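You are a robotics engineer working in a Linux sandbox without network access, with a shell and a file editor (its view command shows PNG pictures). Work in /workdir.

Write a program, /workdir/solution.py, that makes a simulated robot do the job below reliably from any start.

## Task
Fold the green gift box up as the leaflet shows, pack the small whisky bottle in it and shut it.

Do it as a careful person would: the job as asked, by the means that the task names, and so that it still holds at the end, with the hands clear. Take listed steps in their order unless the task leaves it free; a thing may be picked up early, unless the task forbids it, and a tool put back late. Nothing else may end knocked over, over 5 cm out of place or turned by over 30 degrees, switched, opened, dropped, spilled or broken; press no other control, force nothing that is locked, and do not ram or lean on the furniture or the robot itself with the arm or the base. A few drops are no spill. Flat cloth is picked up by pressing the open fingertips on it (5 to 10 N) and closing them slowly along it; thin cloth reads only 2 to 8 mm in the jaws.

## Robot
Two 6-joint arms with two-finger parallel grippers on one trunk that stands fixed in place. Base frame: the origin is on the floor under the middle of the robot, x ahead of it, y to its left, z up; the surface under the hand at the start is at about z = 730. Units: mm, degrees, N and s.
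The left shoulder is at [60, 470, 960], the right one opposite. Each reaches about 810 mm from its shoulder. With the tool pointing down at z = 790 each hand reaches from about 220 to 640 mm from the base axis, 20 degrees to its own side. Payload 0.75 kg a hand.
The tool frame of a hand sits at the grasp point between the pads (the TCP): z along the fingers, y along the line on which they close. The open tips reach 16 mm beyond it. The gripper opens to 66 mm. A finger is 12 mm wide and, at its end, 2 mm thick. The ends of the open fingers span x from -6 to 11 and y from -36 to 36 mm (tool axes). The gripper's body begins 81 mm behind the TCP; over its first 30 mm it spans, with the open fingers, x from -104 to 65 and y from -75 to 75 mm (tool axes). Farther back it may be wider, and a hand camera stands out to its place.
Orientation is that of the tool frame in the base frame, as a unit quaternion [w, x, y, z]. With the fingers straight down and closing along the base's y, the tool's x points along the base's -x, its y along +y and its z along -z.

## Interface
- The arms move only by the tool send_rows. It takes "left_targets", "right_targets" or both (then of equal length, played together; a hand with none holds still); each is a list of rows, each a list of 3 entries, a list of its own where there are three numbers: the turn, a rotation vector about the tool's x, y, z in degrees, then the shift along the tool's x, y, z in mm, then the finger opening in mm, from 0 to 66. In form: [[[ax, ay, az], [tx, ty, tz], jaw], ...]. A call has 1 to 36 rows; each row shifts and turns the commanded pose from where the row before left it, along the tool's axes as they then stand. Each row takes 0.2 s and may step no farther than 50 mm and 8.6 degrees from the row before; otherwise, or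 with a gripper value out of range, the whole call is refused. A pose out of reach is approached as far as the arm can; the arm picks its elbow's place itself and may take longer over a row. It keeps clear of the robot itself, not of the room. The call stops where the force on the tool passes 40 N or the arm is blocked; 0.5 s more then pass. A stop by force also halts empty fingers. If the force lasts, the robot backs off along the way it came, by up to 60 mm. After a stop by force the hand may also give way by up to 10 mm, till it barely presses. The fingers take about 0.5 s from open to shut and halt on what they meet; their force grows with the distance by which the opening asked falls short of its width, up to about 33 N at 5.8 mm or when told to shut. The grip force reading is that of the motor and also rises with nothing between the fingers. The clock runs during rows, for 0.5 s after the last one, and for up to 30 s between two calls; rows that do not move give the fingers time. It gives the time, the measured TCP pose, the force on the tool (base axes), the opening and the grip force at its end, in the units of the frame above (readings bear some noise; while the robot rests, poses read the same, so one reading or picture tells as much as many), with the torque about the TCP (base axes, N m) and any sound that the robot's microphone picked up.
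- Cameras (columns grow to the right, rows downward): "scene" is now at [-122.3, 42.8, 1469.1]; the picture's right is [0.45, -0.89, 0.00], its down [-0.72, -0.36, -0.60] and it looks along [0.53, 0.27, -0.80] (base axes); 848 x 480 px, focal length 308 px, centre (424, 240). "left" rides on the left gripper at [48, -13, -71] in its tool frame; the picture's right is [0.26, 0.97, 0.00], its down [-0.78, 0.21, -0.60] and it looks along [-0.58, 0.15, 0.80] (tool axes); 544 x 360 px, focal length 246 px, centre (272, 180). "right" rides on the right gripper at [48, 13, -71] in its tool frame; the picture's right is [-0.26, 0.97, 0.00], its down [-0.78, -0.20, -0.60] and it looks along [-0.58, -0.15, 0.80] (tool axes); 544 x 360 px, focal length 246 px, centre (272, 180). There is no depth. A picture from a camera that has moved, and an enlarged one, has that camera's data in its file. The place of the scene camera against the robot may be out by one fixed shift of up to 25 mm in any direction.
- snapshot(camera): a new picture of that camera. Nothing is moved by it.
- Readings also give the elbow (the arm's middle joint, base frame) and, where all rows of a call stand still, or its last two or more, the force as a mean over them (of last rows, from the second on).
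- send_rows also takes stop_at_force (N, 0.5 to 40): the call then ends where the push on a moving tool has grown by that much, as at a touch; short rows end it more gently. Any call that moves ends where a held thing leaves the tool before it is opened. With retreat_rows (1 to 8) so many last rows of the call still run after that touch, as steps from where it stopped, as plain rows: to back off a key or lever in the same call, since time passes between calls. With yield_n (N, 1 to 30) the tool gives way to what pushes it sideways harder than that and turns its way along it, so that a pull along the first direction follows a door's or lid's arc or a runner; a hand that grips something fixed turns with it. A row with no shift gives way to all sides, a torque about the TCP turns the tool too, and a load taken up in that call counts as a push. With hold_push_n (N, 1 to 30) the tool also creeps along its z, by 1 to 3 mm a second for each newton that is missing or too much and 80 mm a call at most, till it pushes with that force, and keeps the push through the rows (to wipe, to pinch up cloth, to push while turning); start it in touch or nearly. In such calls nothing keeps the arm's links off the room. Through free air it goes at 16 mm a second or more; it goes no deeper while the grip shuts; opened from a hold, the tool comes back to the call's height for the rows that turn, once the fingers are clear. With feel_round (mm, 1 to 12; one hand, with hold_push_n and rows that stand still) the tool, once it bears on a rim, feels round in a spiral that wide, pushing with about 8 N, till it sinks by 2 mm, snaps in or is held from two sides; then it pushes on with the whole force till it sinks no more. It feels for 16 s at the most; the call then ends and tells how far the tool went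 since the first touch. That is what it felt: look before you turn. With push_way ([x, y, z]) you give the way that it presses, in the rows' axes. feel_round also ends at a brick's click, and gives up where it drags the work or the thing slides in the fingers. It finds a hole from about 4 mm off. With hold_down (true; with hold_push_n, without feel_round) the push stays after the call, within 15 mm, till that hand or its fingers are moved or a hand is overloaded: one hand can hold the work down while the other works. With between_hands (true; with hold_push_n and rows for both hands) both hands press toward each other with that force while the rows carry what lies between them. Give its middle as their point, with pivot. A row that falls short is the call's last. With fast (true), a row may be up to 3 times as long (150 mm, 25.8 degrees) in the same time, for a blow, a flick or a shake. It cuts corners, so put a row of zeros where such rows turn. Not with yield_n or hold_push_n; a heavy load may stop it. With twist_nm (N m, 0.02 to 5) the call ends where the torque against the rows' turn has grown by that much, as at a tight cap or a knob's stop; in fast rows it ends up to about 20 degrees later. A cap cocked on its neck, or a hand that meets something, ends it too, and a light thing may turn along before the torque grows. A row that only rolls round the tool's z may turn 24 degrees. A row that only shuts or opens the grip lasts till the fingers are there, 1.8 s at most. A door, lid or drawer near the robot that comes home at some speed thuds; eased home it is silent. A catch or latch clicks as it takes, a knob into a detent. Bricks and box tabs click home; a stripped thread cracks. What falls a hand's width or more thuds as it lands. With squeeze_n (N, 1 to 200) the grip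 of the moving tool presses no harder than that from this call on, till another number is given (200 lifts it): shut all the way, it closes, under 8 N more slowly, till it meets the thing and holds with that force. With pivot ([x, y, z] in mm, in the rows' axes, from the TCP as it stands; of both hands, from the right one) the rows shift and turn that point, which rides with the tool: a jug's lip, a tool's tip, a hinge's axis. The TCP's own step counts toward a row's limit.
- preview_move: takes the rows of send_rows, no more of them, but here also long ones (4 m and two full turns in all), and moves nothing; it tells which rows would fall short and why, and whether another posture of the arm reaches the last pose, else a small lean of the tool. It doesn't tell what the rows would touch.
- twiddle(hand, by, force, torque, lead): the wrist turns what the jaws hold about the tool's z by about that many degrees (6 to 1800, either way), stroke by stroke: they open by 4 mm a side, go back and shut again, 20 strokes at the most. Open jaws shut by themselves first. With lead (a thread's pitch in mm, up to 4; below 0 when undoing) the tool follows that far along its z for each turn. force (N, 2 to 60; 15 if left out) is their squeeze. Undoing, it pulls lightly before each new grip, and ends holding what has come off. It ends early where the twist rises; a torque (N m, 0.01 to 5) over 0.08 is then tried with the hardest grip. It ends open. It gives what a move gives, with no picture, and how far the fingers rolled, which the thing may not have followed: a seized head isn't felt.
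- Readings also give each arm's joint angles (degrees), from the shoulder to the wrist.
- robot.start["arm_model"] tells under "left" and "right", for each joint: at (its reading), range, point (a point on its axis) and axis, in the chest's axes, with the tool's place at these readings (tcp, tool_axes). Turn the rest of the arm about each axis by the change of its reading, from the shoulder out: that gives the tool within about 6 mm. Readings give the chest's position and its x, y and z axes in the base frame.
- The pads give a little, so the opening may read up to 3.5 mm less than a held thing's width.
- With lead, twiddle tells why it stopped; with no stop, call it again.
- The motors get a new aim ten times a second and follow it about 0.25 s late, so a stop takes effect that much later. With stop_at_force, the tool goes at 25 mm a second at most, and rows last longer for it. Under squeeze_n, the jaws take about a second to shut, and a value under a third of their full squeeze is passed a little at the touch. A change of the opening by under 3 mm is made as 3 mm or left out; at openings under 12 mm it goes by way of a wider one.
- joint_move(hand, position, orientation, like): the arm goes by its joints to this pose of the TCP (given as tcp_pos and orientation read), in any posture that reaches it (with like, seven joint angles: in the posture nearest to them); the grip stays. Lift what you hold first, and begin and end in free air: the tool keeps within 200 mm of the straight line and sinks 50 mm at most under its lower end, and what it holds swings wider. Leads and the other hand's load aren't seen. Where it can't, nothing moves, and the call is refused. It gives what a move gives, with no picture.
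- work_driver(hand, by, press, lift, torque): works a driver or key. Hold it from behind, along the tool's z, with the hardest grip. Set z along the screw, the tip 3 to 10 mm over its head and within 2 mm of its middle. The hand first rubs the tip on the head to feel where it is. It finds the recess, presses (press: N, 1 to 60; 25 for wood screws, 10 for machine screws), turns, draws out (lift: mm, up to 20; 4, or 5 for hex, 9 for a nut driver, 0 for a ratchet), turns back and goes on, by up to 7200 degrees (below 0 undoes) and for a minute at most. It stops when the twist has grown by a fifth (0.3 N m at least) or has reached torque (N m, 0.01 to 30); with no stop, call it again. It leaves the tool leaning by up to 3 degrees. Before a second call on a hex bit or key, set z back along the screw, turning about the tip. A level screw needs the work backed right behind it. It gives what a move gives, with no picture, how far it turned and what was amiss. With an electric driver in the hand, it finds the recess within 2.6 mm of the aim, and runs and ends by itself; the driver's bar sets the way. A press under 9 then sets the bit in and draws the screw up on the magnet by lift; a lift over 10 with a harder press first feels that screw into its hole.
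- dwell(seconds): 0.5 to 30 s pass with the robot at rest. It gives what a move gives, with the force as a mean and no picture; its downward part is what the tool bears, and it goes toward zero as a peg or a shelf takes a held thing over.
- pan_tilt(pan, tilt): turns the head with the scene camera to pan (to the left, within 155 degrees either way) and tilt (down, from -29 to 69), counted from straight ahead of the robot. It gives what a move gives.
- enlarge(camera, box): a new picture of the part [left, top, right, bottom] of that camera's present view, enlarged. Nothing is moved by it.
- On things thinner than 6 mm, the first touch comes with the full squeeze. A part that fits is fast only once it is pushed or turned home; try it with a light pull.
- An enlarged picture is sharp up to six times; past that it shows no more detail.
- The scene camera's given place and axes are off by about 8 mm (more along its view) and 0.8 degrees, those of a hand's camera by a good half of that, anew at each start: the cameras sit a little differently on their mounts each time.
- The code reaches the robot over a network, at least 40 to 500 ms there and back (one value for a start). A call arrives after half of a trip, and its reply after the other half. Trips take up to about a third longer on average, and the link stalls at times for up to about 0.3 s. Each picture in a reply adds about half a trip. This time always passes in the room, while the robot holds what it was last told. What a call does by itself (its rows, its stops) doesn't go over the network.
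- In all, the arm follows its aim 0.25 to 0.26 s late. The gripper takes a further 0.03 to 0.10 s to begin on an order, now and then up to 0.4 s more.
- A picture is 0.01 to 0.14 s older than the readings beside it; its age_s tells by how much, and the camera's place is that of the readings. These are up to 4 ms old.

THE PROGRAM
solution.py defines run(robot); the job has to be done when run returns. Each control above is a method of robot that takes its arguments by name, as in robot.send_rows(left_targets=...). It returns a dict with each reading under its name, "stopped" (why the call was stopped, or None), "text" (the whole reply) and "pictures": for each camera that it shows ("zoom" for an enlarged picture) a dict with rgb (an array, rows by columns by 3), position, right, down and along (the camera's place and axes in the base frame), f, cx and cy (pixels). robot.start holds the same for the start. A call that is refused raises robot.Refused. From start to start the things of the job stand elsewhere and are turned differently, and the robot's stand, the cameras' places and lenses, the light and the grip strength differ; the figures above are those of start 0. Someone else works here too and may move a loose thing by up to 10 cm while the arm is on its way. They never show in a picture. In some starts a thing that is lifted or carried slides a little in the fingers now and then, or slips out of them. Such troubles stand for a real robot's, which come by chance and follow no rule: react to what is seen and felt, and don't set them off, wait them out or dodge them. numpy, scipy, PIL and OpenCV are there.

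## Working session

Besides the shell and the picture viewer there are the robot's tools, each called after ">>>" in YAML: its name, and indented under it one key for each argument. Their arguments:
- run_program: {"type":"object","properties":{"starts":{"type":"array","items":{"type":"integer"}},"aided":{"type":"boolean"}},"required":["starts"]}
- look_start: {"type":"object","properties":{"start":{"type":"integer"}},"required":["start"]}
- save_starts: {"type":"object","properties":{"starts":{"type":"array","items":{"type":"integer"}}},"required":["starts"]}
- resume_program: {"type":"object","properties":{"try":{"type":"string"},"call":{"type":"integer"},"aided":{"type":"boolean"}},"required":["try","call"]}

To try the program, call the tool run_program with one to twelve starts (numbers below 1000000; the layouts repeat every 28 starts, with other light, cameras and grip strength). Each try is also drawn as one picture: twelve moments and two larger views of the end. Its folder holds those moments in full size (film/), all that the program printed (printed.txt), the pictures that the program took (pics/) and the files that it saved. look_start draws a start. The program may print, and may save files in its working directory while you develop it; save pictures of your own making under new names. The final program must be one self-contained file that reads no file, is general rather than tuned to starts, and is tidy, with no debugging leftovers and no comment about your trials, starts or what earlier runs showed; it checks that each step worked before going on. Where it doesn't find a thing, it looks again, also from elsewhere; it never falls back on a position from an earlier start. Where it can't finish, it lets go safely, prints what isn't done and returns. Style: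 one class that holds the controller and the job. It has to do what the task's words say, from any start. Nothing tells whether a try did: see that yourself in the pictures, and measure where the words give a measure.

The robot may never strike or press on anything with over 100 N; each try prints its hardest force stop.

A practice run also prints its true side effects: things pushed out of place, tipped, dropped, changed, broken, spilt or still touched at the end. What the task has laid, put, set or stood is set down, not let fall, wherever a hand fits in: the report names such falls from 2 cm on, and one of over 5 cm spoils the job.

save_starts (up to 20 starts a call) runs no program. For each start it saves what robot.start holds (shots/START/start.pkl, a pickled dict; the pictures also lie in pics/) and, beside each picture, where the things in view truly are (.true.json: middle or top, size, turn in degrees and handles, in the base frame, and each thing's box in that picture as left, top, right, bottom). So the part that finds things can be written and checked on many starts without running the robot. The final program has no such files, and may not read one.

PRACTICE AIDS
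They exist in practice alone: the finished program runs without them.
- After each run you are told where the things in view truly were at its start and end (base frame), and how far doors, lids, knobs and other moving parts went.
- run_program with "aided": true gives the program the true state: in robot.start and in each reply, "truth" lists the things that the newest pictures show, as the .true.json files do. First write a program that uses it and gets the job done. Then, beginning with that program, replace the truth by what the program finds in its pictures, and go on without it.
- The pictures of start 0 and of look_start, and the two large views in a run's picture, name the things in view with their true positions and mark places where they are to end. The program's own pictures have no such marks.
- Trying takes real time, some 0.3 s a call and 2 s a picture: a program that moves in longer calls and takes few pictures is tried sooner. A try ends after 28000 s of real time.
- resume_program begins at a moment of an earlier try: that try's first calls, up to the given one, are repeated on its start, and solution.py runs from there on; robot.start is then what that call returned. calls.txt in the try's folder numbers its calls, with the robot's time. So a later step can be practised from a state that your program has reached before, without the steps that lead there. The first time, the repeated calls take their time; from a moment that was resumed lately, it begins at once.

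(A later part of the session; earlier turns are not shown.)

```bash
cd /workdir && cat src/10_motion* src/20_looks*
```

```text
class GiftBoxJob:
    """Controller for the two arms and the steps of the job."""

    def __init__(self, robot):
        self.robot = robot
        self.now = dict(robot.start)
        self.arm = {hand: self.new_arm(hand, robot.start["arm_model"][hand]) for hand in HANDS}
        for hand, arm in self.arm.items():
            arm.sent = self.reading(hand)
            arm.q = self.joints(hand)
            arm.goal = self.pose(hand)
            view, (tip, tool) = view_of(robot.start["pictures"][hand]), arm.sent
            arm.lens = (view.position - tip) @ tool, tool.T @ view.axes
        self.errors = {source: np.zeros(len(spread)) for source, spread in ERROR_SPREAD.items()}
        self.sightings = []
        self.box = self.overview = self.seen = None
        self.crease = dict.fromkeys(CREASES, 0.)
        self.clicks = 0

    # ---------------------------------------------------------------- kinematics

    def new_arm(self, hand, model):
        chest = np.array(self.now["chest position"], float)
        axes = nearest_rotation(np.array(model["tool_axes"]).T)
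        return SimpleNamespace(
            zero=np.array(model["at"])[JOINTS], limits=np.array(model["range"])[JOINTS],
            points=np.array(model["point"])[JOINTS] + chest, axes=unit(np.array(model["axis"])[JOINTS]),
            tip=np.array(model["tcp"]) + chest + TIP * axes[:, 2], tool=axes,
            offset=np.zeros(6), shift=np.zeros(3), bias=SAG.copy(), band=FRICTION.copy(), way=np.zeros(6),
            jaw=float(self.now[hand + "_grip_width"]), push=np.zeros(3))

    def chain(self, hand, q):
        """Fingertip, tool axes, and the joints' points and axes at the joint angles q."""
        arm = self.arm[hand]
        rot, shift, points, axes = np.eye(3), np.zeros(3), np.empty((6, 3)), np.empty((6, 3))
        for j in range(6):
            points[j], axes[j] = rot @ arm.points[j] + shift, rot @ arm.axes[j]
            rot = rot @ turn(arm.axes[j] * (q[j] - arm.zero[j]))
            shift = points[j] - rot @ arm.points[j]
        return rot @ arm.tip + shift, rot @ arm.tool, points, axes

    def solve(self, hand, position, axes, q):
        """Joint angles near q that reach a pose, and the miss in mm."""
        low, high = self.arm[hand].limits.T
        for _ in range(50):
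            tip, tool, points, spins = self.chain(hand, q)
            miss = np.r_[position - tip, 200 * cv2.Rodrigues(axes @ tool.T)[0].ravel()]
            if np.abs(miss).max() < .03:
                break
            jacobian = np.c_[cross(spins, tip - points), 200 * spins].T
            step = np.degrees(np.linalg.solve(jacobian.T @ jacobian + 16 * np.eye(6), jacobian.T @ miss))
            q = np.clip(q + step / max(1, np.abs(step).max() / 20), low, high)
        return q, np.abs(miss).max()

    def posture(self, hand, position, axes):
        """Joint angles that reach a pose with the elbow up and the wrist bent forward, or None."""
        arm, side = self.arm[hand], SIDE[hand]
        wrist = position - 216 * axes[:, 2] - arm.points[1]
        bend = np.degrees(np.arccos(min(np.linalg.norm(wrist) / 606, .98)))
        sink = np.degrees(np.arctan2(-wrist[2], np.hypot(*wrist[:2])))
        q = np.array([side * np.degrees(np.arctan2(wrist[1], wrist[0])), 78.8 + sink - bend, 11.2 + 2 * bend, 0, 0, 0])
        along = axes[:, 2] @ self.chain(hand, q)[1]
        q[3:5] = np.degrees([side * np.arctan2(along[1], along[0]), np.arccos(np.clip(along[2], -1, 1))])
        q[5] = side * turn_of(self.chain(hand, q)[1].T @ axes)[2]
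        q, miss = self.solve(hand, position, axes, np.clip(q, *arm.limits.T))
        return q if miss < 1 and (np.abs(q[[3, 5]]) < 172).all() else None

    def roomy(self, hand, position, axes):
        """Whether a pose can be reached with some play left in every joint."""
        q, arm = self.posture(hand, position, axes), self.arm[hand]
        return (q is not None and (q > arm.limits[:, 0] + 3).all() and (q < arm.limits[:, 1] - 3).all() and abs(q[4]) > 12
                and np.linalg.norm(position - 216 * axes[:, 2] - arm.points[1]) < 588)

    def reading(self, hand):
        """Fingertip pose as the motors tell it."""
        w, x, y, z = self.now[hand + "_orientation"]
        axes = Rotation.from_quat([x, y, z, w]).as_matrix()
        return np.array(self.now[hand + "_tcp_pos"]) + TIP * axes[:, 2], axes

    def joints(self, hand):
        return self.solve(hand, *self.reading(hand), np.array(self.now[hand + "_joint angles"])[JOINTS])[0]

    def pose(self, hand):
        """Fingertip pose with the arm's errors taken into account."""
        tip, tool = self.chain(hand, self.joints(hand) + self.arm[hand].offset)[:2]
        return tip + self.arm[hand].shift, tool

    # ---------------------------------------------------------------- motion

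    def call(self, control, **arguments):
        reply = getattr(self.robot, control)(**arguments)
        self.now.update(reply)
        self.clicks += bool(re.search(r"heard:.*click", reply["text"]))
        return reply

    def row(self, hand, position, axes, jaw, push):
        """Rows that bring a hand to a pose; the command leads each joint by its friction and by the push asked for."""
        arm = self.arm[hand]
        q, miss = self.solve(hand, position - arm.shift, axes, arm.q + arm.offset)
        if miss > 5:
            raise Failed(f"the {hand} hand cannot reach {np.round(position)}")
        tip, _, points, spins = self.chain(hand, q)
        q = q - arm.offset
        moves = np.abs(q - arm.q) > .04
        arm.way = np.where(moves, np.sign(q - arm.q), arm.way)
        arm.q = np.where(moves, q, arm.q)
        lead = arm.bias + arm.way * arm.band + GIVE * (cross(spins, tip - points) @ push) / 1000
        aim, aim_axes = self.chain(hand, np.clip(q + lead, *(arm.limits + [.3, -.3]).T))[:2]
        sent, sent_axes = arm.sent
        shift = aim - TIP * aim_axes[:, 2] - (sent - TIP * sent_axes[:, 2])
        spin = turn_of(sent_axes.T @ aim_axes)
        count = int(max(np.linalg.norm(shift) // 49.5, np.linalg.norm(spin) // 8.5)) + 1
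        arm.sent, arm.goal, arm.jaw, arm.push = (aim, aim_axes), (position, axes), jaw, push
        return [[(spin / count).tolist(), ((sent_axes @ turn(spin * k / count)).T @ shift / count).tolist(), float(jaw)]
                for k in range(count)]

    def play(self, paths, free=True, carrying=False, **options):
        """Runs lists of (position, axes, jaw, push), one entry a row, for one hand or for both together."""
        rows, entries = {hand: [] for hand in paths}, []
        begin = {hand: self.joints(hand) for hand in paths}
        for hand in paths:
            if not self.arm[hand].push.any():
                self.arm[hand].q = begin[hand]
        for k in range(max(map(len, paths.values()))):
            for hand, path in paths.items():
                if k < len(path):
                    rows[hand] += self.row(hand, *path[k])
            entries += [k] * (max(map(len, rows.values())) - len(entries))
            for hand, own in rows.items():
                own += [[[0, 0, 0], [0, 0, 0], self.arm[hand].jaw]] * (len(entries) - len(own))
        for k in range(0, len(entries), 36):
            targets = {hand + "_targets": own[k:k + 36] for hand, own in rows.items()}
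            stopped = self.call("send_rows", **targets, **options)["stopped"]
            if stopped:
                for hand in paths:
                    arm = self.arm[hand]
                    arm.sent, arm.goal, arm.push = self.reading(hand), self.pose(hand), np.zeros(3)
                number = re.search(r"row (\d+)", stopped)
                if carrying or not number or "left the tool" not in stopped:
                    raise Failed(stopped)
                rest = entries[min(k + int(number[1]), len(entries) - 1)]      # card has snapped out of a pinch: go on
                return self.play({hand: path[rest:] or path[-1:] for hand, path in paths.items()}, False, **options)
        for hand in paths:
            arm = self.arm[hand]
            if free and not arm.push.any():
                q = self.joints(hand)
                short = np.clip(arm.q - q, -.8, .8) * (np.abs(arm.q - begin[hand]) > .1)
                arm.bias = np.clip(arm.bias + .6 * short, SAG - .9, SAG + .9)
                arm.band = np.clip(arm.band + .15 * short * arm.way, .5 * FRICTION, 1.6 * FRICTION)

    def line(self, start, position=None, axes=None, jaw=None, push=None, speed=25., spin=6., ease=True):
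        """Path from a path entry (or a hand's present goal) to a pose, at `speed` mm and `spin` degrees a row."""
        if isinstance(start, str):
            arm = self.arm[start]
            start = (*arm.goal, arm.jaw, arm.push)
        old, old_axes, old_jaw, old_push = start
        new = old if position is None else np.asarray(position, float)
        rotation = np.zeros(3) if axes is None else turn_of(old_axes.T @ axes)
        push = np.zeros(3) if push is None else np.asarray(push, float)
        rows = max(np.linalg.norm(new - old) / speed, np.linalg.norm(rotation) / spin,
                   np.linalg.norm(push - old_push) / 4, 1)
        parts = np.linspace(0, 1, int(np.ceil(rows)) + 1)[1:]
        if ease and np.linalg.norm(new - old) * parts[0] > 6:
            parts = np.r_[parts[:-1], 1 - .45 * parts[0], 1 - .15 * parts[0], 1]
        return [(old + f * (new - old), old_axes @ turn(f * rotation), old_jaw if jaw is None else jaw,
                 old_push + f * (push - old_push)) for f in parts]

    def swing(self, hand, position, axes, jaw=None):
        """Path through free air along which the joints turn evenly, so that the wrist never meets its stops."""
        arm = self.arm[hand]
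        begin, end = self.joints(hand) + arm.offset, self.posture(hand, position, axes)
        if end is None:
            raise Failed(f"the {hand} hand cannot reach {np.round(position)}")
        count = int(max(np.abs(end - begin).max() / 7, np.linalg.norm(position - arm.goal[0]) / 35)) + 1
        parts = np.r_[np.arange(1, count) / count, 1 - .45 / count, 1 - .15 / count, 1]
        path, first, last = [], arm.goal[0][2] + (HULL @ arm.goal[1][2]).min(), position[2] + (HULL @ axes[2]).min()
        for f in parts:
            tip, tool = self.chain(hand, begin + f * (end - begin))[:2]
            tip[2] = max(tip[2], first + f * (last - first) - (HULL @ tool[2]).min())
            path.append((tip, tool, arm.jaw if jaw is None else jaw, np.zeros(3)))
        return path

    def route(self, hand, *legs):
        """Path through several legs, each a dict of the arguments of line()."""
        path = []
        for k, leg in enumerate(legs):
            path += self.line(path[-1] if path else hand, **{"ease": k == len(legs) - 1, **leg})
        return path

    def go(self, hand, position=None, axes=None, jaw=None, free=True, **how):
        self.play({hand: self.line(hand, position, axes, jaw, **how)}, free)

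    def miss(self, hand):
        return self.pose(hand)[0] - self.arm[hand].goal[0]

    def settle(self, *hands, within=1.):
        """Corrects free hands until they stand on their goals."""
        for _ in range(4):
            off = [hand for hand in hands if np.linalg.norm(self.miss(hand)) > within]
            if not off:
                return
            self.play({hand: self.line(hand) for hand in off})

    # ---------------------------------------------------------------- box frame

    def at(self, x, y, z):
        """Point of the box frame in the base frame."""
        return turn([0, 0, self.box[2]]) @ [x, y, z] + [self.box[0], self.box[1], TABLE]

    def local(self, point):
        return (np.asarray(point) - self.at(0, 0, 0)) @ turn([0, 0, self.box[2]])

    def aimed(self, tilt, heading, roll=0.):
        """lean() with the heading counted from the box's X."""
        return lean(tilt, heading + self.box[2], roll)


    # ---------------------------------------------------------------- cameras

    def camera(self, source, told, errors):
        """True place and axes of a camera, from what it tells (for a hand: the joint angles) and from its errors."""
        if source == "scene":
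            return told[0] + errors[:3], turn(errors[3:]) @ told[1]
        tip, tool = self.chain(source, told + errors[:6])[:2]
        place, axes = self.arm[source].lens
        return tip + tool @ (place + errors[6:9]) + errors[12:], tool @ turn(errors[9:12]) @ axes

    def corrected(self, source, picture):
        view = view_of(picture)
        view.source, view.told = source, (view.position, view.axes)
        if source != "scene":
            place, axes = self.arm[source].lens
            tool = view.axes @ axes.T
            view.told = self.solve(source, view.position - tool @ place, tool, self.joints(source))[0]
        view.position, view.axes = self.camera(source, view.told, self.errors[source])
        return view

    def sighting(self, view):
        """Pose of the flat blank as one picture has it, with its weight, or None."""
        state = search(view, self.state(), self.box[2] + np.arange(-9, 10, 3))
        state, covariance, agreeing = fit([view], state, np.r_[30, 30, 10, 30, 6, 6, np.zeros(len(CREASES))], (20, 14, 9, 5, 3, 3))
        if agreeing < 90:
            return None
        rot, shift = (part[0] for part in placed(state))
        order = np.ix_(*[[0, 1, 3, 4, 5, 2]] * 2)
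        return SimpleNamespace(
            source=view.source, told=view.told, rot=view.axes.T @ rot, shift=(shift - view.position) @ view.axes, agreeing=agreeing,
            weight=np.linalg.inv(np.linalg.cholesky(covariance[order] + np.diag([.3, .3, .3, .08, .08, .08]) ** 2)))

    def adjust(self):
        """Finds the errors of arms and cameras that make all sightings agree; each batch saw the blank in one place."""
        spread = np.concatenate([*ERROR_SPREAD.values()])

        def split(values):
            return dict(zip(ERROR_SPREAD, np.split(values[:len(spread)], [15, 30]))), values[len(spread):].reshape(-1, 3)

        def misfit(values):
            errors, poses = split(values)
            parts = [values[:len(spread)] / spread]
            for (_, batch), (x, y, yaw) in zip(self.sightings, poses):
                for seen in batch:
                    position, axes = self.camera(seen.source, seen.told, errors[seen.source])
                    tilt = np.degrees(cv2.Rodrigues(axes @ seen.rot @ turn([0, 0, -yaw]))[0].ravel())
                    parts.append(seen.weight @ np.r_[position + axes @ seen.shift - [x, y, TABLE], tilt])
            return np.concatenate(parts)

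        begin = np.concatenate([*self.errors.values()] + [pose for pose, _ in self.sightings])
        result = least_squares(misfit, least_squares(misfit, begin, max_nfev=5).x, loss="cauchy", f_scale=3., max_nfev=12)
        self.errors, poses = split(result.x)
        self.box = poses[-1]
        for hand, arm in self.arm.items():
            arm.offset, arm.shift = self.errors[hand][:6], self.errors[hand][12:]
            arm.goal = self.pose(hand)
        return result

    def state(self):
        return np.r_[self.box, 0, 0, 0, [self.crease[name] for name in CREASES]]

    def look(self, source, middle=None, width=232):
        """New picture of a camera; that of the scene camera is enlarged round a point, if one is given."""
        if middle is None:
            return self.corrected(source, self.call("snapshot", camera=source)["pictures"][source])
        size = np.array([width, width * 480 // 848])
        corner = np.clip(project(self.overview, middle) - size / 2, 0, [848, 480] - size).astype(int)
        box = [*corner.tolist(), *(corner + size).tolist()]
        return self.corrected(source, self.call("enlarge", camera=source, box=box)["pictures"]["zoom"])

    def look_at_box(self):
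        corners = np.concatenate(faces(placed(self.state())))
        return self.look("scene", (corners.min(axis=0) + corners.max(axis=0)) / 2)

    def locate(self, ranges=None, hands=()):
        """Finds where the box stands, and the angles of the creases that `ranges` names; gives how far it has moved."""
        ranges, before = ranges or {}, self.box
        spread = np.r_[12, 12, 6, 0, 0, 0, [8. if name in ranges else 1. for name in CREASES]]
        for attempt in range(3):
            if attempt == 2 or before is None:
                self.overview = self.look("scene")
                self.box = np.array([400., 0., 0.]) if self.box is None else self.box
                self.box = search(self.overview, self.state(), range(-180, 180, 6))[:3]
            views = [self.look_at_box()] + [self.look(hand) for hand in (HANDS if attempt else hands)]
            near = fit(views, self.state(), spread)[0]
            anywhere = fit(views, search(views[0], self.state(), self.box[2] + np.arange(-30, 31, 5)), spread)[0]
            state = anywhere if likeness(views[0], anywhere) > likeness(views[0], near) + 400 else near
            state = scan(views, scan(views, state, ranges), ranges)
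            state, covariance, agreeing = fit(views, state, np.r_[spread[:6], np.sqrt(spread[6:])], (8, 5, 3, 3))
            moved = np.linalg.norm(state[:2] - self.box[:2])
            self.box, self.seen = state[:3], views[0]
            if agreeing > 90 and np.diag(covariance)[:3].max() < 1.5 and moved < 40:
                self.crease.update({name: state[6 + CREASES.index(name)] for name in ranges})
                return 0. if before is None else np.linalg.norm((self.box - before)[:2]) + 2 * abs(wrap(self.box[2] - before[2]))
        self.box = before
        raise Failed("the box is not to be seen")

    def stand_aside(self, *hands):
        self.play({hand: self.swing(hand, np.array([330., -390. * SIDE[hand], TABLE + 290]), lean(5, 30 * SIDE[hand]), 66.)
                   for hand in hands})

    def calibrate(self, height):
        """Has every camera look at the flat blank, the hands from several sides, and works out the errors of the readings."""
        for _ in range(3):
            batch = [self.sighting(self.seen)]
            for hand, side in SIDE.items():
                for tilt, heading, roll in ((38, 120, 180), (40, 120, 90), (30, 0, 135), (38, 30, -90), (20, 0, 45)):
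                    axes = lean(tilt, heading * side, roll * side)
                    sight = axes @ turn([0, -20, 0]) @ UP
                    tip = self.at(0, 42, 0) - axes @ self.arm[hand].lens[0]
                    tip += sight * (TABLE + height - tip[2]) / sight[2]
                    for part in np.arange(0, 1, .1):
                        position = tip + part * ([370, -150 * side, tip[2]] - tip)
                        if position[0] > 300 and self.roomy(hand, position, axes):
                            self.play({hand: self.swing(hand, position, axes, 66.)})
                            batch.append(self.sighting(self.look(hand)))
                            break
                self.stand_aside(hand)
            batch = [seen for seen in batch if seen]
            if self.locate() < 1.5 and all(sum(seen.source == hand for seen in batch) > 2 for hand in HANDS):
                self.sightings.append((self.box, batch))
                self.adjust()
                self.overview = self.look("scene")
                return
        raise Failed("the hands' cameras do not see the blank lie still")
```

```bash
cd /workdir && cat src/30_hands* src/40_walls* src/50_sides*
```

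```text
    # ---------------------------------------------------------------- ways of using a hand

    def spot(self, panel, x, y, out, angles):
        """Base-frame place of the flat blank's point (x, y), `out` mm off the panel's outer face, at these angles."""
        rot, shift = fold(angles)[panel]
        return self.at(*(rot @ [x, y, -out] + shift))

    def way(self, x, y, z):
        """Direction of the box frame in the base frame."""
        return turn([0, 0, self.box[2]]) @ [x, y, z]

    @staticmethod
    def lower_pad(point, axes, jaw):
        """Where a hand stands when the end of its lower finger's pad is at the point."""
        return point + axes[:, 1] * np.sign(axes[2, 1]) * jaw / 2

    def approach(self, hand, position, axes, jaw, *more):
        """Swings a free hand to a pose, goes on through more points and settles on the last."""
        path = self.swing(hand, position, axes, jaw)
        for k, point in enumerate(more):
            path += self.line(path[-1], point, speed=20., ease=k == len(more) - 1)
        self.play({hand: path})
        self.settle(hand)

    def withdraw(self, hand, *shifts):
        """Takes a hand off the work by these steps along the box's axes, and up to where it waits."""
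        if self.arm[hand].push[2] < -4:
            self.go(hand, push=-2 * UP)
        position, axes = self.pose(hand)
        self.arm[hand].goal = position, axes
        steps = position + np.cumsum([self.way(*shift) for shift in shifts], axis=0)
        self.play({hand: self.route(hand, *[dict(position=step, speed=20. if k else 8.) for k, step in enumerate(steps)])},
                  free=False)
        side = -SIDE[hand]
        self.play({hand: self.swing(hand, np.array([370., 250. * side, TABLE + 210]), lean(20, -70 * side))})

    def hold(self, hand, x, y, axes, jaw=60., force=16., height=CARD):
        """Presses the box on the table with both fingertips."""
        over = self.at(x, y, height + 13)
        self.approach(hand, over - 90 * axes[:, 2] + 40 * UP, axes, jaw, over)
        self.go(hand, self.at(x, y, height + 6 * abs(axes[2, 0])), push=[0, 0, -force], speed=4.)

    def effort(self, hand):
        """Force that a hand exerts, going by how far its soft joints have given way."""
        arm = self.arm[hand]
        tip, _, points, spins = self.chain(hand, arm.q + arm.offset)
        levers = cross(spins, tip - points)
        return arm.push - np.linalg.solve(levers.T * np.radians(GIVE) @ levers / 1000, self.miss(hand))

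    def bear(self, hand, way, within=.7):
        """Pushes harder or less hard along a direction until a loaded hand stands on its goal."""
        for _ in range(5):
            short = -self.miss(hand) @ way
            if abs(short) < within:
                return
            self.go(hand, push=self.arm[hand].push + np.clip(.7 * short, -3, 3) * way)

    def pry(self, hand, x, jaw):
        """Lifts the flat front wall's edge by the friction of one finger's pad.

        A stroke that slips over the edge leaves a small gap, which helps the next one."""
        axes, inward = self.aimed(10, 90, -90), self.way(0, 1, 0)
        edge = self.lower_pad(self.at(x, -92.4, 0), axes, jaw)
        self.approach(hand, edge - 5 * inward + 90 * UP, axes, jaw, edge - 5 * inward + 8 * UP)
        for attempt in range(12):
            self.go(hand, edge - 5 * inward + 5 * UP)
            self.settle(hand, within=1.5)
            self.play({hand: self.route(hand, dict(position=edge - 5 * inward, push=-2 * UP, speed=3.),
                                        dict(position=edge, push=4 * inward - 1.2 * UP, speed=1.5),
                                        dict(push=4 * inward - .6 * UP))})
            touch = self.pose(hand)[0]
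            for ahead, height, speed in (.6, 10, .5), (4, 20, .7):
                self.go(hand, edge + ahead * inward + height * UP, push=4 * inward, speed=speed, ease=False)
                print('pry', attempt, (self.pose(hand)[0] - touch) @ turn([0, 0, self.box[2]]), self.tr().get('F'))
                if (self.pose(hand)[0] - touch) @ inward > ahead + 4:
                    break
            else:
                return
            self.go(hand, edge - 10 * inward + 12 * UP, speed=5., free=False)
        raise Failed("no finger got under the front wall")

    def pinch(self, hand, grip, axes, *waypoints):
        """Comes in by these offsets from the grip, along the box's axes, and shuts the fingers on the card."""
        first, *more = (grip + self.way(*offset) for offset in waypoints)
        self.approach(hand, first, axes, 32., *more, grip)
        self.play({hand: self.line(hand, jaw=0.) * 4}, free=False)

    def release(self, hand, *shifts):
        self.play({hand: self.line(hand, jaw=26.) * 3}, free=False)
        self.withdraw(hand, *shifts)

    def pinch_front(self, hand):
        """Takes the upright front wall between the fingers."""
        side = SIDE[hand]
        self.pinch(hand, self.at(15 * side, -51, 14), self.aimed(41, 90 + 90 * side), (72 * side, 0, 103), (0, 0, 40))

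    def press_front(self, hand, down):
        """Sets the pinched box down and holds its floor on the table with the finger that is inside the front wall."""
        self.go(hand, down, speed=6.)
        self.play({hand: self.line(hand, jaw=24.) * 3})
        self.go(hand, [*down[:2], TABLE + 3.5], push=-20 * UP, speed=3.)

    def drag(self, grips, goal):
        """Slides the box to the pose `goal` under the fingertips of one hand, or turns it too under those of both."""
        for hand, (x, y) in grips.items():
            self.hold(hand, x, y, lean(35, 55 * SIDE[hand]), jaw=12., force=9.)
        begin, paths = self.box, {hand: [] for hand in grips}
        change = np.r_[goal[:2] - begin[:2], wrap(goal[2] - begin[2])]
        middle = np.mean([*grips.values()], axis=0)
        first = self.at(*middle, 0)
        self.box = begin + change
        last = self.at(*middle, 0)
        parts = np.linspace(0, 1, int(max(np.linalg.norm(last - first) / 10, abs(change[2]) / 4)) + 4)
        for hand in grips:
            position, axes = self.arm[hand].goal
            points = np.array([first + f * (last - first) + turn([0, 0, f * change[2]]) @ (position - first) for f in parts])
            for point, way in zip(points, unit(np.gradient(points, axis=0))):
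                paths[hand].append((point, axes, 12., 4 * way - 9 * UP))
            paths[hand] += [paths[hand][-1], (*paths[hand][-1][:3], -9 * UP)]
        self.play(paths)
        for hand in grips:
            self.withdraw(hand, (0, 0, 40))

    # ---------------------------------------------------------------- front and back walls

    def raise_front(self):
        """Lifts the front wall and bends it well past upright, since the crease springs back by about half."""
        hand, x, jaw = "right", 30., 28.
        self.pry(hand, x, jaw)
        path = []
        for angle in np.r_[26:60:2, 60:160:5, 162]:
            axes = self.aimed(np.interp(angle, [26, 55], [10, 28]), 90, -90)
            point = self.spot("front", x, -51 - np.interp(angle, [26, 50, 70], [41.4, 36, 34]), 0, {"front": angle})
            inward, across = turn([-angle, 0, 0])[:, 1:].T
            push = np.interp(angle, [26, 45, 70], [4, 2, 0]) * inward + angle / 55 * across
            path.append((self.lower_pad(point, axes, jaw), axes, jaw, self.way(*push)))
        self.play({hand: path})
        self.bear(hand, -UP)
        self.peek('front max'); self.show(hand)
        self.play({hand: [(*entry[:3], np.zeros(3)) for entry in path[-2:18:-2]]}, free=False)
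        self.withdraw(hand, (0, -20, 10), (0, -20, 80))

    def lift_back(self):
        """Lifts the lid by a wing, close to the back wall, until that wall stays half up."""
        hand, jaw = "right", 34.
        axes = self.aimed(52, 170, 90)
        self.pinch_front("left")
        down = self.arm["left"].goal[0]
        self.go("left", down + 45 * UP, speed=6.)
        start, under = (self.lower_pad(self.at(x, 108, 3), axes, jaw) for x in (112, 74))
        self.approach(hand, start + self.way(30, 0, 100), axes, jaw, start + 10 * UP, start)
        self.go(hand, under, speed=5., free=False); self.peek('under', self.at(80,110,10),100); self.show(hand)
        self.press_front("left", down); self.locate('held')
        path = []
        for angle in range(15, 96, 5):
            axes = self.aimed(55, np.interp(angle, [10, 95], [170, 188]), 100 - angle)
            point = self.spot("back", 74, 106, np.interp(angle, [15, 80], [8, 0]), {"back": angle})
            path.append((point + axes[:, 1] * jaw / 2, axes, jaw, np.zeros(3)))
        for k in range(0, len(path), 4):
            self.play({hand: path[k:k + 4]}, free=False); self.peek('lift', self.at(40,80,40),150); self.show(hand)
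        self.play({hand: path[-2:3:-2]}, free=False)
        self.withdraw(hand, (35, 0, 14), (40, 0, 60))
        self.withdraw("left", (-15, 0, 40), (-15, 0, 40))

    def bend_back(self, begin, peak):
        """Pushes the back wall over to `peak` with the shut fingers."""
        def place(angle, off=0.):
            tilt, heading, x, y, out = (np.interp(angle, [45, 90, 125, 160], values) for values in (
                (56, 48, 40, 30), (186, 208, 208, 205), (72, 62, 45, 35), (101, 91, 87, 87), (12, 3, 3, 3)))
            push = self.way(*turn([angle, 0, 0])[:, 2]) * np.interp(angle, [60, 120, 160], [0, 2, 6]) * (not off)
            return self.spot("back", x, y, out + off, {"back": angle}), self.aimed(tilt, heading), 0., push

        hand = "right"
        start, axes = place(begin, 10)[:2]
        self.approach(hand, start + self.way(75, 10, 90), axes, 0., start + self.way(45, 5, 16), start)
        path = [place(angle) for angle in np.linspace(begin, peak, int(peak - begin) // 5)]
        for k in range(0, len(path), 4):
            self.play({hand: path[k:k + 4]}, free=False); self.peek('bend', self.at(40,30,40),150); self.show(hand)
        self.bear(hand, self.way(*turn([peak, 0, 0])[:, 2])); self.peek('max', self.at(40,30,40),150); self.show(hand)
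        self.play({hand: [place(angle, 1) for angle in np.linspace(peak, 75, 12)]}, free=False)
        self.withdraw(hand, (35, 20, 25), (40, 0, 60))

    # ---------------------------------------------------------------- ears and side walls

    def fold_flap(self, hand, crease, outward, inward, axes, sweep, gap):
        """Sweeps a flap round its crease with one finger and pinches it toward the panel it hangs on till `gap` is left.

        `sweep` lists that finger's places along `outward` (the flat flap) and `inward` (the way it folds)."""
        def place(out, ahead, jaw=None):
            jaw = jaw or max(ahead + 9, 14.)
            return dict(position=crease + out * outward + (ahead - jaw / 2) * inward, jaw=jaw)

        start = place(*sweep[0])["position"]
        self.approach(hand, start - 70 * axes[:, 2] + 50 * UP, axes, 14., start - 35 * axes[:, 2] + 10 * UP, start)
        self.play({hand: self.route(hand, *[dict(place(*point), speed=7.) for point in sweep[1:]])}, free=False)
        self.settle(hand); self.show(hand,self.brief())
        out, ahead = sweep[-1]
        self.play({hand: self.route(hand, *[place(out, ahead + f * (gap - .8 - ahead), (ahead + 9) * (1 - f) + f * gap + .01)
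                                            for f in (.25, .5, .75, 1, 1, 1)])}, free=False); self.show(hand,self.brief())
        return self.route(hand, dict(place(out, ahead), speed=4.), dict(place(22, ahead), speed=8.))

    def fold_ear(self, hand, end):
        """Folds in an ear of the front (-1) or back (1) wall. The finger follows the ear's end, which would jam on it."""
        side = SIDE[hand]
        sweep = [(22, -42), (26, -32), (33, -18), (36, -5), (33, 8), (28, 19), (17, 29), (0, 33), (-20, 32)]
        leave = self.fold_flap(hand, self.at(side * 78.4, end * 51, 17), self.way(side, 0, 0), self.way(0, -end, 0),
                               self.aimed(54, 90 + 90 * side), sweep, 10.)
        self.play({hand: leave + self.line(leave[-1], leave[-1][0] + self.way(side * 28, 0, 50))}, free=False)

    def roll_side(self, hand, holder):
        """Raises a side flap with one finger and rolls it in over the ears, while the other finger backs the outer wall."""
        side = SIDE[hand]

        def place(x, z, tilt=0., jaw=0., push=0.):
            """Path entry with the inner finger's tip at (x, z); as it comes upright, the hand leans away from the lid."""
            axes = turn(self.way(0, side * tilt, 0)) @ self.aimed(np.interp(tilt, [6, 21, 45], [30, 17, 3]), 90)
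            across = self.way(side * np.cos(np.radians(tilt)), 0, -np.sin(np.radians(tilt)))
            return self.at(side * x, -5, z) + across * jaw / 2, axes, jaw, push * UP

        def raising(angle):
            flap, back = (np.array([np.cos(a), np.sin(a)]) for a in np.radians([angle, max(angle, 61)]))
            return place(*[80.8, .8] + 87.8 * flap - np.interp(angle, [17, 60], [24, 16]) * back + back[::-1] * [3, -3], 48)

        self.pinch_front(holder)
        down = self.arm[holder].goal[0]
        self.go(holder, down + 44 * UP, speed=6.); self.peek('lifted'); self.show(holder)
        under, axes = raising(17)[:2]
        self.approach(hand, under + self.way(side * 65, 0, 100), axes, 0., under + self.way(side * 16, 0, 3))
        self.go(hand, under, speed=6., free=False); self.peek('under', self.at(side*130,0,20),130); self.show(hand)
        self.go(holder, down, push=-3 * UP, speed=6.); self.locate('down'); self.show(holder)
        self.play({hand: [raising(angle) for angle in range(17, 91, 6)] + [place(*entry) for entry in (
            (75, 73, 48, 14), (66, 69, 48, 26), (57, 62, 45, 37), (54, 58, 39, 38), (52, 54, 33, 38), (50, 49.5, 27, 37),
            (49, 45, 21, 36, -1), (49, 40.5, 16, 35, -2), (49.5, 36, 12, 34, -2), (50.5, 32, 9, 33, -3),
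            (51, 28, 6, 33, -3), (52, 23, 3, 32, -3), (54, 18, 0, 31, -3), (56, 14, 0, 29, -3), (58, 12, 0, 27, -3),
            (59, 12, 0, 26, -3))]}); self.show(hand,self.brief())
        self.bear(hand, -UP, within=2.); self.show(hand,self.brief())
        clicks = self.clicks
        for _ in range(4):
            self.play({hand: [place(x, 12) for x in (74, 76, 78, 78, 78)]}, free=False); self.show(hand,self.brief('iL','tL','iR','tR'))
            self.play({hand: [place(78, z, 0, 0, push) for z, push in ((12, 0), (12, 0), (11, -3), (9, -6), (8, -9), (7, -9))]},
                      squeeze_n=6); self.show(hand,self.brief('iL','tL','iR','tR'))
            self.play({hand: [place(78, 8)] * 3 + [place(62, 12, 0, 24)] * 3}, free=False, squeeze_n=200); self.show(hand,self.brief('iL','tL','iR','tR'))
            if self.clicks > clicks:
                break
        self.withdraw(hand, (0, -23, 40), (side * 50, -10, 30))
        self.play({holder: self.line(holder, jaw=24.) * 3}, free=False)
        self.withdraw(holder, (-side * 10, 0, 40), (-side * 30, 0, 40))
```

```bash
cd /workdir && cat src/60_lid* && cat build.sh && cat dev/devbase.py && cat dev/e29.py
```

```text
    # ---------------------------------------------------------------- bottle and lid

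    def on_lid(self, x, along, out, angle):
        """Point `along` mm from the lid's crease and `out` mm off its outer face."""
        return self.spot("lid", x, 93 + along, out, {"back": 90, "lid": angle})

    def fold_wing(self, hand, holder, gap):
        """Folds a wing in while the other hand holds the lid upright and presses the box on the table through it."""
        side, rest = SIDE[hand], self.crease["lid"]
        grip, axes = self.on_lid(side * 28, 86, -CARD / 2, rest), self.aimed(35, 90 - side * 90)
        self.approach(holder, grip - 95 * axes[:, 2], axes, 30., grip)
        self.play({holder: self.line(holder, jaw=0.) * 4}, free=False)
        self.go(holder, self.on_lid(side * 28, 86, -CARD / 2, 0), push=-12 * UP, speed=5.); self.locate('held'); self.show(holder)
        sweep = [(23, -12), (23, -1), (22, 5), (19, 11), (14, 17), (7, 21), (-2, 22), (-14, 20)]
        leave = self.fold_flap(hand, self.on_lid(side * 72.6, 58, -CARD / 2, 0), self.way(side, 0, 0), self.way(0, -1, 0),
                               self.aimed(62, 90 + 90 * side), sweep, gap)
        self.peek('pinched', self.at(40*side,40,90),130)
        self.play({hand: leave}, free=False)
        self.withdraw(hand, (side * 25, 0, 8), (side * 40, 0, 30))
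        self.go(holder, push=-UP)
        self.play({holder: self.line(holder, jaw=30.) * 3}, free=False)
        self.withdraw(holder, (-side * 20, 0, 30), (-side * 40, 0, 45))

    def fold_tuck(self, peak, back):
        """Takes the tuck flap by its edge, bends it forward to `peak` and the lid back, so that the bottle can go in."""
        def place(lid, tuck, force=0.):
            point = self.spot("tuck", 28, 218, -CARD / 2, {"back": 90, "lid": lid, "tuck": tuck})
            axes = turn(self.way(lid + tuck, 0, 0)) @ self.aimed(np.interp(lid + tuck, [0, 28], [27, 5]), 180)
            return point, axes, 0., force * unit(self.at(28, 51, 20) - point)

        hand, begin = "right", (self.crease["lid"], self.crease["tuck"], 0)
        self.pinch("left", self.at(-78.4, -8, 26), self.aimed(48, 90), (-30, -50, 75), (0, -20, 35)); self.locate('held')
        self.pinch(hand, *place(*begin)[:2], (27, 0, 54)); self.show(hand)
        stages = [begin, (begin[0] + 4, 22, 1), (-15, 60, 2.5), (-45, peak - 10, 3.5), (back, peak, 3.5)]
        path = [place(*entry) for a, b in zip(stages, stages[1:]) for entry in np.linspace(a, b, 7)[1:]]
        for k in range(0, len(path), 3):
            self.play({hand: path[k:k + 3]}, free=False); self.show(hand,self.brief())
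        self.peek('tuck', self.at(0,80,90),160)
        self.play({hand: [place(*entry) for entry in np.linspace(stages[-1], (.45 * back, .53 * peak, 0), 9)[1:]]}, free=False); self.show(hand,self.brief())
        self.crease.update(lid=.45 * back, tuck=.53 * peak)
        self.release(hand, (3, -10, 22), (20, -25, 30))
        self.release("left", (0, -20, 35), (-40, -30, 40))

    def pack_bottle(self, middle, heading):
        """Takes the lying bottle across its width and lays it in the box."""
        hand, along = "left", turn([0, 0, heading])[:, 0]
        facing = self.box[2] + wrap(heading - self.box[2], 180.)
        grip = np.r_[middle[:2], TABLE + 5] - 14 * along
        self.approach(hand, grip + 110 * UP, lean(0, facing), 66., grip + 32 * UP)
        self.go(hand, grip, speed=6.); self.settle(hand); self.show(hand)
        self.play({hand: self.line(hand, jaw=0.) * 4}, free=False); self.show(hand)
        goal = self.at(-14 * np.cos(np.radians(heading - facing)), -2, 5 + CARD)
        self.play({hand: self.route(hand, dict(position=grip + 62 * UP, speed=10.),
                                    dict(position=goal + self.way(-150, 0, 60), axes=self.aimed(0, 0), speed=18.),
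                                    dict(position=goal + 60 * UP, speed=15.))}, carrying=True)
        self.settle(hand); self.peek('over'); self.show(hand)
        self.go(hand, goal + 8 * UP, speed=7.); self.settle(hand); self.peek('near'); self.show(hand)
        self.go(hand, goal - 2 * UP, speed=3., free=False); self.peek('down'); self.show(hand)
        self.play({hand: self.line(hand, jaw=66.) * 4}, free=False)
        self.withdraw(hand, (0, 0, 50), (-30, -10, 50))

    def shut_lid(self):
        """Swings the lid down under one finger while the other steers the tuck flap in behind the front wall."""
        hand, rest = "right", self.crease["tuck"]

        def swinging(lid, off=0.):
            """Path entry with the rear finger behind the lid's top."""
            axes = self.aimed(np.interp(lid, [-15, 45], [28, 0]), 180)
            tip = self.on_lid(0, 99.3, 1 + off, lid) + self.way(*turn([max(lid, 0), 0, 0]) @ [0, 0, -13])
            return tip + self.way(0, -28, 0), axes, 56., np.zeros(3)

        def steering(lid, tuck, force=0., off=0.):
            """Path entry with one fingertip on the lid and the other on the tuck flap."""
            angles = {"back": 90, "lid": lid, "tuck": tuck}
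            upper, lower = self.on_lid(0, 78, 1, lid), self.spot("tuck", 0, 213, 1.5 + off, angles)
            across = self.local(upper) - self.local(lower)
            axes = turn(self.way(np.degrees(np.arctan2(across[2], across[1])), 0, 0)) @ self.aimed(0, 180)
            push = self.way(*fold(angles)["tuck"][0][:, 2]) * force - np.interp(lid, [57, 70], [2, 4.5]) * UP
            return (upper + lower) / 2, axes, np.linalg.norm(across) - 1.5, push

        start, axes, jaw, _ = swinging(self.crease["lid"], 8)
        self.approach(hand, start - 80 * axes[:, 2], axes, jaw, start)
        path = [swinging(lid) for lid in np.linspace(self.crease["lid"], 54, 16)]
        for k in range(0, len(path), 4):
            self.play({hand: path[k:k + 4]}, free=False); self.show(hand,self.brief())
        self.crease["lid"] = 56; self.locate('half')
        self.hold("left", -6, 59, self.aimed(36, -28, 180), jaw=0., force=10., height=0.); self.locate('stop'); self.show('left')
        path = self.line(hand, *steering(57, rest, 0, 4)[:3], speed=6., ease=False)
        path += [steering(*entry) for entry in np.linspace((58, rest, 0), (61, 112, 3), 12)]
        path += [steering(lid, np.interp(lid, [68, 78], [112, 104]), 3) for lid in range(63, 79, 2)]
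        for k in range(0, len(path), 4):
            self.play({hand: path[k:k + 4]}, free=False); self.show(hand,self.brief())
        self.bear(hand, -UP, within=2.); self.show(hand,self.brief())
        self.peek('in',self.at(0,0,50),130)
        _, axes, jaw, push = self.line(hand, push=self.arm[hand].push)[-1]
        tilt, path = np.degrees(np.arccos(-axes[2, 2])), []
        for f, lid in zip(np.r_[np.linspace(.1, 1, 10), 1, 1, 1, 1], np.r_[np.linspace(77, 83, 10), 86, 89, 91, 92]):
            across = turn([tilt * (1 - f), 0, 0])
            position = self.on_lid(0, 78 + 8 * f, 1, lid) - self.way(*across[:, 1]) * (jaw + 10 * f) / 2
            path.append((position, turn(self.way(tilt * (1 - f), 0, 0)) @ self.aimed(0, 180), jaw + 10 * f,
                         push * max(1 - 2 * f, 0) + min(2 * f, 1) * (push[2] - (lid - 77) / 5) * UP))
        for k in range(0, len(path), 2):
            self.play({hand: path[k:k + 2]}, free=False); self.show(hand,self.brief())
        self.peek('pressed',self.at(0,0,50),130)
        self.crease["lid"] = 90
        self.withdraw(hand, (0, -8, 35), (0, -20, 40))
        self.withdraw("left", (-12, 15, 25), (-30, 10, 50))
#!/bin/bash
# ./build.sh dev/exp.py  -> solution.py with dev helpers;  ./build.sh final -> clean program
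cd /workdir
if [ "$1" = final ]; then cat src/*.py > solution.py; else cat $(ls src/*.py | grep -v 99_) dev/devbase.py "$@" > solution.py; fi
python3 -m py_compile solution.py


import pickle, builtins, time
np.set_printoptions(precision=1,suppress=True,linewidth=200)
_LOG=open('log.txt','w')
def print(*a,**k): builtins.print(*a,**k,file=_LOG,flush=True)
L,R='left','right'
def _name(t): return t['name'][15:].replace(' wall top',' top').replace(' wall','').replace(' lid wing',' wing').replace(' flap','')
def _short(n): return n if ' ' not in n else ''.join(w[0] for w in n.split())
class Dev(GiftBoxJob):
    ncall=0; shift=np.zeros(3); _old={}
    def call(s,control,**a):
        r=super().call(control,**a); s.ncall+=1
        for l in r.get('text','').split('\n'):
            if any(w in l for w in('sound','click','thud','short','heard','crack','slid','clear')): print('  !!',s.ncall,l[:160])
        if r.get('stopped'): print('  !! stopped',s.ncall,r['stopped'][:160])
        return r
    def angles(s): return {_name(t):t['now'] for t in s.now.get('truth',[]) if 'now' in t and 'gift' in t['name']}
    def thing(s,word):
        for t in s.now.get('truth',[]):
            if t['name'].endswith(word): return (*t['centre'],t['yaw'],t['tilt'])
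    def brief(s,*keys):
        o=s.angles(); old=s._old; s._old={**old,**o}
        return ' '.join(f'{_short(k)}={v:.0f}' for k,v in sorted(o.items()) if k in keys or abs(v-old.get(k,0))>2)
    def truepose(s):
        a=s.angles(); pl=fold(a); A=[];B=[]
        for t in s.now.get('truth',[]):
            if 'now' in t and 'gift' in t['name']:
                n=_name(t); p=PANELS[n][0]; ok=True
                while p!='floor': ok&=p in a; p=PANELS[p][0]
                if ok: A.append((pl[n][0]@[*PANELS[n][1],.8]+pl[n][1])[:2]); B.append(t['pivot'][:2])
        if len(A)<3: return np.full(3,np.nan)
        A=np.array(A)@[1,1j];B=np.array(B)@[1,1j]
        y=np.angle(((B-B.mean())*(A-A.mean()).conj()).sum()); c=B.mean()-np.exp(1j*y)*A.mean()
        return np.array([c.real,c.imag,np.degrees(y)])
    def locate(s,ranges=None,hands=()):
        n=s.ncall; m=super().locate(ranges,hands); a=s.angles(); e=s.box-s.truepose(); e[2]=wrap(e[2])
        print(f'#{s.ncall} box',s.box,'err',e,*[f'{_short(k)}:{s.crease[k]:.0f}/{a.get(k,np.nan):.0f}' for k in ranges or()],'|',s.brief(),f'({s.ncall-n} looks)' if s.ncall-n>1+len(hands) else ''); return m
    def adjust(s):
        r=super().adjust(); print('cal',s.box,[len(b) for _,b in s.sightings],'rms',np.sqrt((r.fun[36:].reshape(-1,6)**2).mean(1)),*[e[:6].round(2).tolist() for e in s.errors.values()]); return r
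    def peek(s,tag="",P=None,w=190):
        s.look('scene',s.at(0,0,30) if P is None else P,w); print(f'#{s.ncall}',tag,s.brief())
    def show(s,h,tag=''):
        R=turn([0,0,s.box[2]])
        print(f'#{s.ncall}',tag,h[0],'at',s.local(s.pose(h)[0]),'miss',s.miss(h)@R,'E',s.effort(h)@R,'w',s.now[h+'_grip_width'])
    def save(s,name):
        d={k:v for k,v in s.__dict__.items() if k not in('robot',)}; d['now']={k:v for k,v in s.now.items() if k!='pictures'}
        for k in('overview','seen'): d[k]=SimpleNamespace(**{a:b for a,b in vars(d[k]).items() if np.size(b[0] if isinstance(b,tuple) else b)<99})
        pickle.dump(d,open(f'state_{name}.pkl','wb')); print('saved',name,'at call',s.ncall,'t',s.now.get('time'))
    @classmethod
    def load(cls,robot,path):
        s=cls.__new__(cls); s.__dict__.update(pickle.load(open(path,'rb'))); s.robot=robot; s.now.update(robot.start); return s
def quiet(j):
    j.call('pan_tilt',pan=-120,tilt=-20); j.call('snapshot',camera='scene')
def run(robot):
    j=Dev(robot); j.call('pan_tilt',pan=-5,tilt=55); j.stand_aside(L,R); j.locate(); j.calibrate(190); j.locate(); j.save('cal')
    t=[t for t in robot.start.get('truth',[]) if 'whisky' in t['name']] or [robot.bottle]
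    c=np.array(t[0]['centre']); V=[]
    j.look('scene',c,142)
    ax=lean(0,-35); j.play({L:j.swing(L,np.r_[c[:2],900]-ax@[30,-8,0],ax,66.)}); j.look(L); print(j.thing('bottle'))
    j.stand_aside(L)
```

```bash
cd /workdir && cat dev/dry.py && cat dev/off.py && cat dev/vis.py && ls dev && ls runs | tail -20
```

```text
# dry run of solution.py on a kinematic mock (vision stubbed); reports clearances.  usage: dry.py [-q] start... | runs/xxx/state_y.pkl
import sys,os,pickle,json,glob,numpy as np,builtins,types
from scipy.spatial.transform import Rotation as Rot
args=[a if a.isdigit() else os.path.abspath(a) for a in sys.argv[1:] if a[0]!='-']; QUIET='-q' in sys.argv; LIM=int(os.environ.get('LIM',15))
os.makedirs('/tmp/dry',exist_ok=True); src=open('/workdir/solution.py').read()
os.chdir('/tmp/dry'); G={'__name__':'sol'}; exec(compile(src,'solution.py','exec'),G)
sys.path.insert(0,'/workdir/dev'); from hand import *
import hand as HM
class Mock:
    class Refused(Exception): pass
    def __init__(s,arg):
        s.start=pickle.load(open(f'/workdir/shots/{arg if arg.isdigit() else int(arg.split("_start")[1].split("/")[0])%28}/start.pkl','rb')); s.bottle=None
        if arg.isdigit():
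            T=json.load(open(glob.glob(f'/workdir/shots/{arg}/pics/*scene.true.json')[0]))['things']; s.box=np.array([*T[0]['centre'][:2],T[0]['yaw']])
            s.bottle=[t for t in T if 'whisky' in t['name']][0]
        else:
            st=pickle.load(open(arg,'rb')); s.start.update(st['now'])
        s.r=dict(s.start); s.n=0; s.t=0; s.worst={}
        s.k=G['GiftBoxJob'].__new__(G['GiftBoxJob']); G['GiftBoxJob'].__init__(s.k,s)
        if not arg.isdigit():
            for h in s.k.arm: s.k.arm[h].sent=st['arm'][h].sent
        s.cmd={h:[a.sent[0]-16*a.sent[1][:,2],a.sent[1]] for h,a in s.k.arm.items()}; s.q={h:a.q for h,a in s.k.arm.items()}; s.jaw={h:s.r[h+'_grip_width'] for h in s.q}
    def rep(s,**k):
        s.n+=1; return {**s.r,'stopped':None,'text':'heard: click','pictures':{},**k}
    def send_rows(s,**a):
        nr=max(len(v) for k,v in a.items() if k.endswith('targets')); assert nr<=36; w={}; job=G.get('JOB')
        pl=G['fold'](job.crease); P=[]
        if job.box is not None:
            for n in G['PANELS']:
                o=np.array(G['PANELS'][n][2],float); o=np.concatenate([np.linspace(u,v,8) for u,v in zip(o,np.roll(o,1,0))]); o=np.concatenate([o.mean(0)+(o-o.mean(0))*f for f in (1,.8,.6,.4,.2)])
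                P.append(np.c_[o,0*o[:,0]]@pl[n][0].T+pl[n][1])
            tree=cKDTree(np.concatenate(P)@G['turn']([0,0,job.box[2]]).T+job.at(0,0,0))
        for i in range(nr):
            B={}
            for h in s.q:
                p,R=s.cmd[h]
                if h+'_targets' in a:
                    r=a[h+'_targets'][i]; assert np.linalg.norm(r[0])<=8.6 and np.linalg.norm(r[1])<=50 and 0<=r[2]<=66
                    p=p+R@r[1]; R=R@Rot.from_rotvec(np.radians(r[0])).as_matrix(); s.cmd[h]=[p,R]; s.jaw[h]=r[2]
                    s.q[h],m=s.k.solve(h,p+16*R[:,2],R,s.q[h]); w['reach '+h]=min(w.get('reach '+h,99),5-m if m>1 else 99)
                    x=Rot.from_matrix(R).as_quat(); q=s.q[h]
                    s.r.update({h+'_tcp_pos':p.tolist(),h+'_orientation':[x[3],*x[:3]],h+'_grip_width':r[2],h+'_joint angles':[*q[:2],0,*q[2:]]})
                tip,R,pts,_=s.k.chain(h,s.q[h]+job.arm[h].offset); tip=tip+job.arm[h].shift; tip[2]=max(tip[2],730)
                B[h]=(tip,R,s.jaw[h],pts)
            for h,(tip,R,jaw,_) in B.items():
                if len(P): w['box '+h]=min(w.get('box '+h,99),tree.query(BODY[h]@R.T+tip,distance_upper_bound=40)[0].min()-4)
                if s.bottle:
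                    c=(cloud(h,tip,R,jaw)-s.bottle['centre'])@G['turn']([0,0,s.bottle['yaw']])
                    w['bottle '+h]=min(w.get('bottle '+h,99),*[np.linalg.norm(np.maximum(np.abs(c-[0,0,z])-e,0),axis=1).min() for z,e in((-18,[29,14.5,48]),(48,[12,12,18]))])
                w['sing '+h]=min(w.get('sing '+h,99),abs(s.q[h][4]))
            for k,v in clearances(B).items(): w[k]=min(w.get(k,999),v)
        s.t+=nr*.2+.6
        bad={k:round(float(v)) for k,v in w.items() if v<8}
        f=sys._getframe(); names=[]
        while f: names.append(f.f_code.co_name); f=f.f_back
        names=[n for n in names if n not in('send_rows','call','play','go','run','<module>','settle','attempt','<lambda>','do')]
        if bad and not QUIET: builtins.print('call',s.n+1,names[::-1],bad)
        for k,v in w.items():
            if v<s.worst.get(k,(LIM,))[0]: s.worst[k]=(round(float(v)),names[-1] if names else '',s.n+1)
        return s.rep()
    def pan_tilt(s,**k): return s.rep()
    def snapshot(s,**k): return s.rep()
    def dwell(s,**k): return s.rep()
D=G['Dev']
def locate(s,*a,**k):
    if s.box is None: s.box=s.robot.box
    s.seen=s.overview=types.SimpleNamespace(source='scene'); s.robot.n+=1; return 0.
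D.locate=locate; D.look=lambda s,source,*a,**k:(s.robot.rep(),types.SimpleNamespace(source=source))[1]; D.sighting=lambda s,v:v; D.adjust=lambda s:None; D.peek=lambda s,*a,**k:None
if os.path.exists('/workdir/dev/stubs.py'): exec(open('/workdir/dev/stubs.py').read())
_row=G['GiftBoxJob'].row
def row(s,h,position,axes,jaw,push):
    G['JOB']=s; a=s.arm[h]; a.bias=a.bias*0; a.band=a.band*0; return _row(s,h,position,axes,jaw,push*0+1e-9*push)
G['GiftBoxJob'].row=row
for arg in args:
    m=Mock(arg)
    try: G['run'](m); print(arg[-22:],'ok: calls',m.n,'time',round(m.t),m.worst)
    except G['Failed'] as e: print(arg,'FAILED',e,m.n,m.worst)
# offline access to the controller
import pickle,glob,types,numpy as np
exec(''.join(open(f).read() for f in sorted(glob.glob('/workdir/src/*.py')) if '99_' not in f))
np.set_printoptions(precision=1,suppress=True,linewidth=200)
def offline(n=15):
    r=types.SimpleNamespace(start=pickle.load(open(f'/workdir/shots/{n}/start.pkl','rb')))
    return GiftBoxJob(r)
from PIL import Image
def loadpic(f):
    p=json.load(open(f.replace('.png','.json'))); p['rgb']=np.array(Image.open(f).convert('RGB')); return p
def overlay(p,v,state=None,marks=None,scale=1):
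    im=cv2.resize(p['rgb'],None,fx=scale,fy=scale,interpolation=cv2.INTER_CUBIC).copy()
    if state is not None:
        for f in faces(placed(state)): cv2.polylines(im,[np.round(np.clip((project(v,f)+.5)*scale-.5,-5000,5000)*8).astype(np.int32)],True,(255,255,0),1,cv2.LINE_AA,3)
    if marks is not None:
        for q in marks: cv2.circle(im,tuple(np.round((q+.5)*scale-.5).astype(int).tolist()),1,(255,0,255),-1)
    return im
def votes(v): return np.uint8(np.dstack([v.vote<0,v.vote>0,v.vote==0])*200)
def grid(ims,cols,w=560,out='/tmp/m.png'):
    ims=[cv2.resize(i,(w,int(i.shape[0]*w/i.shape[1])),interpolation=cv2.INTER_AREA) for i in ims]; h=max(i.shape[0] for i in ims)
    ims=[np.pad(i,((0,h-i.shape[0]),(0,0),(0,0))) for i in ims]
    while len(ims)%cols: ims.append(0*ims[0])
    Image.fromarray(np.vstack([np.hstack(ims[i:i+cols]) for i in range(0,len(ims),cols)])).save(out)
blank.py
devbase.py
dry.py
e1.py
e10.py
e11.py
e12.py
e13.py
e14.py
e15.py
e16.py
e17.py
e18.py
e19.py
e2.py
e20.py
e21.py
e22.py
e23.py
e24.py
e25.py
e26.py
e27.py
e28.py
e29.py
e3.py
e4.py
e5.py
e6.py
e7.py
e8.py
e9.py
hand.py
kin.py
lib0.py
mont.py
off.py
s15.py
t1.py
t2.py
t3.py
t4.py
t5.py
t6.py
t7.py
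v0.py
v1.py
v2.py
v3.py
v4.py
v5.py
v6.py
v7.py
vis.py
032_start15
033_start15
034_start15
035_start15
036_start15
037_start15
038_start15
039_start15
040_start15
041_start15
042_start15
043_start15
044_start15
045_start15
046_start0
046_start10
046_start22
046_start26
046_start3
046_start9
```

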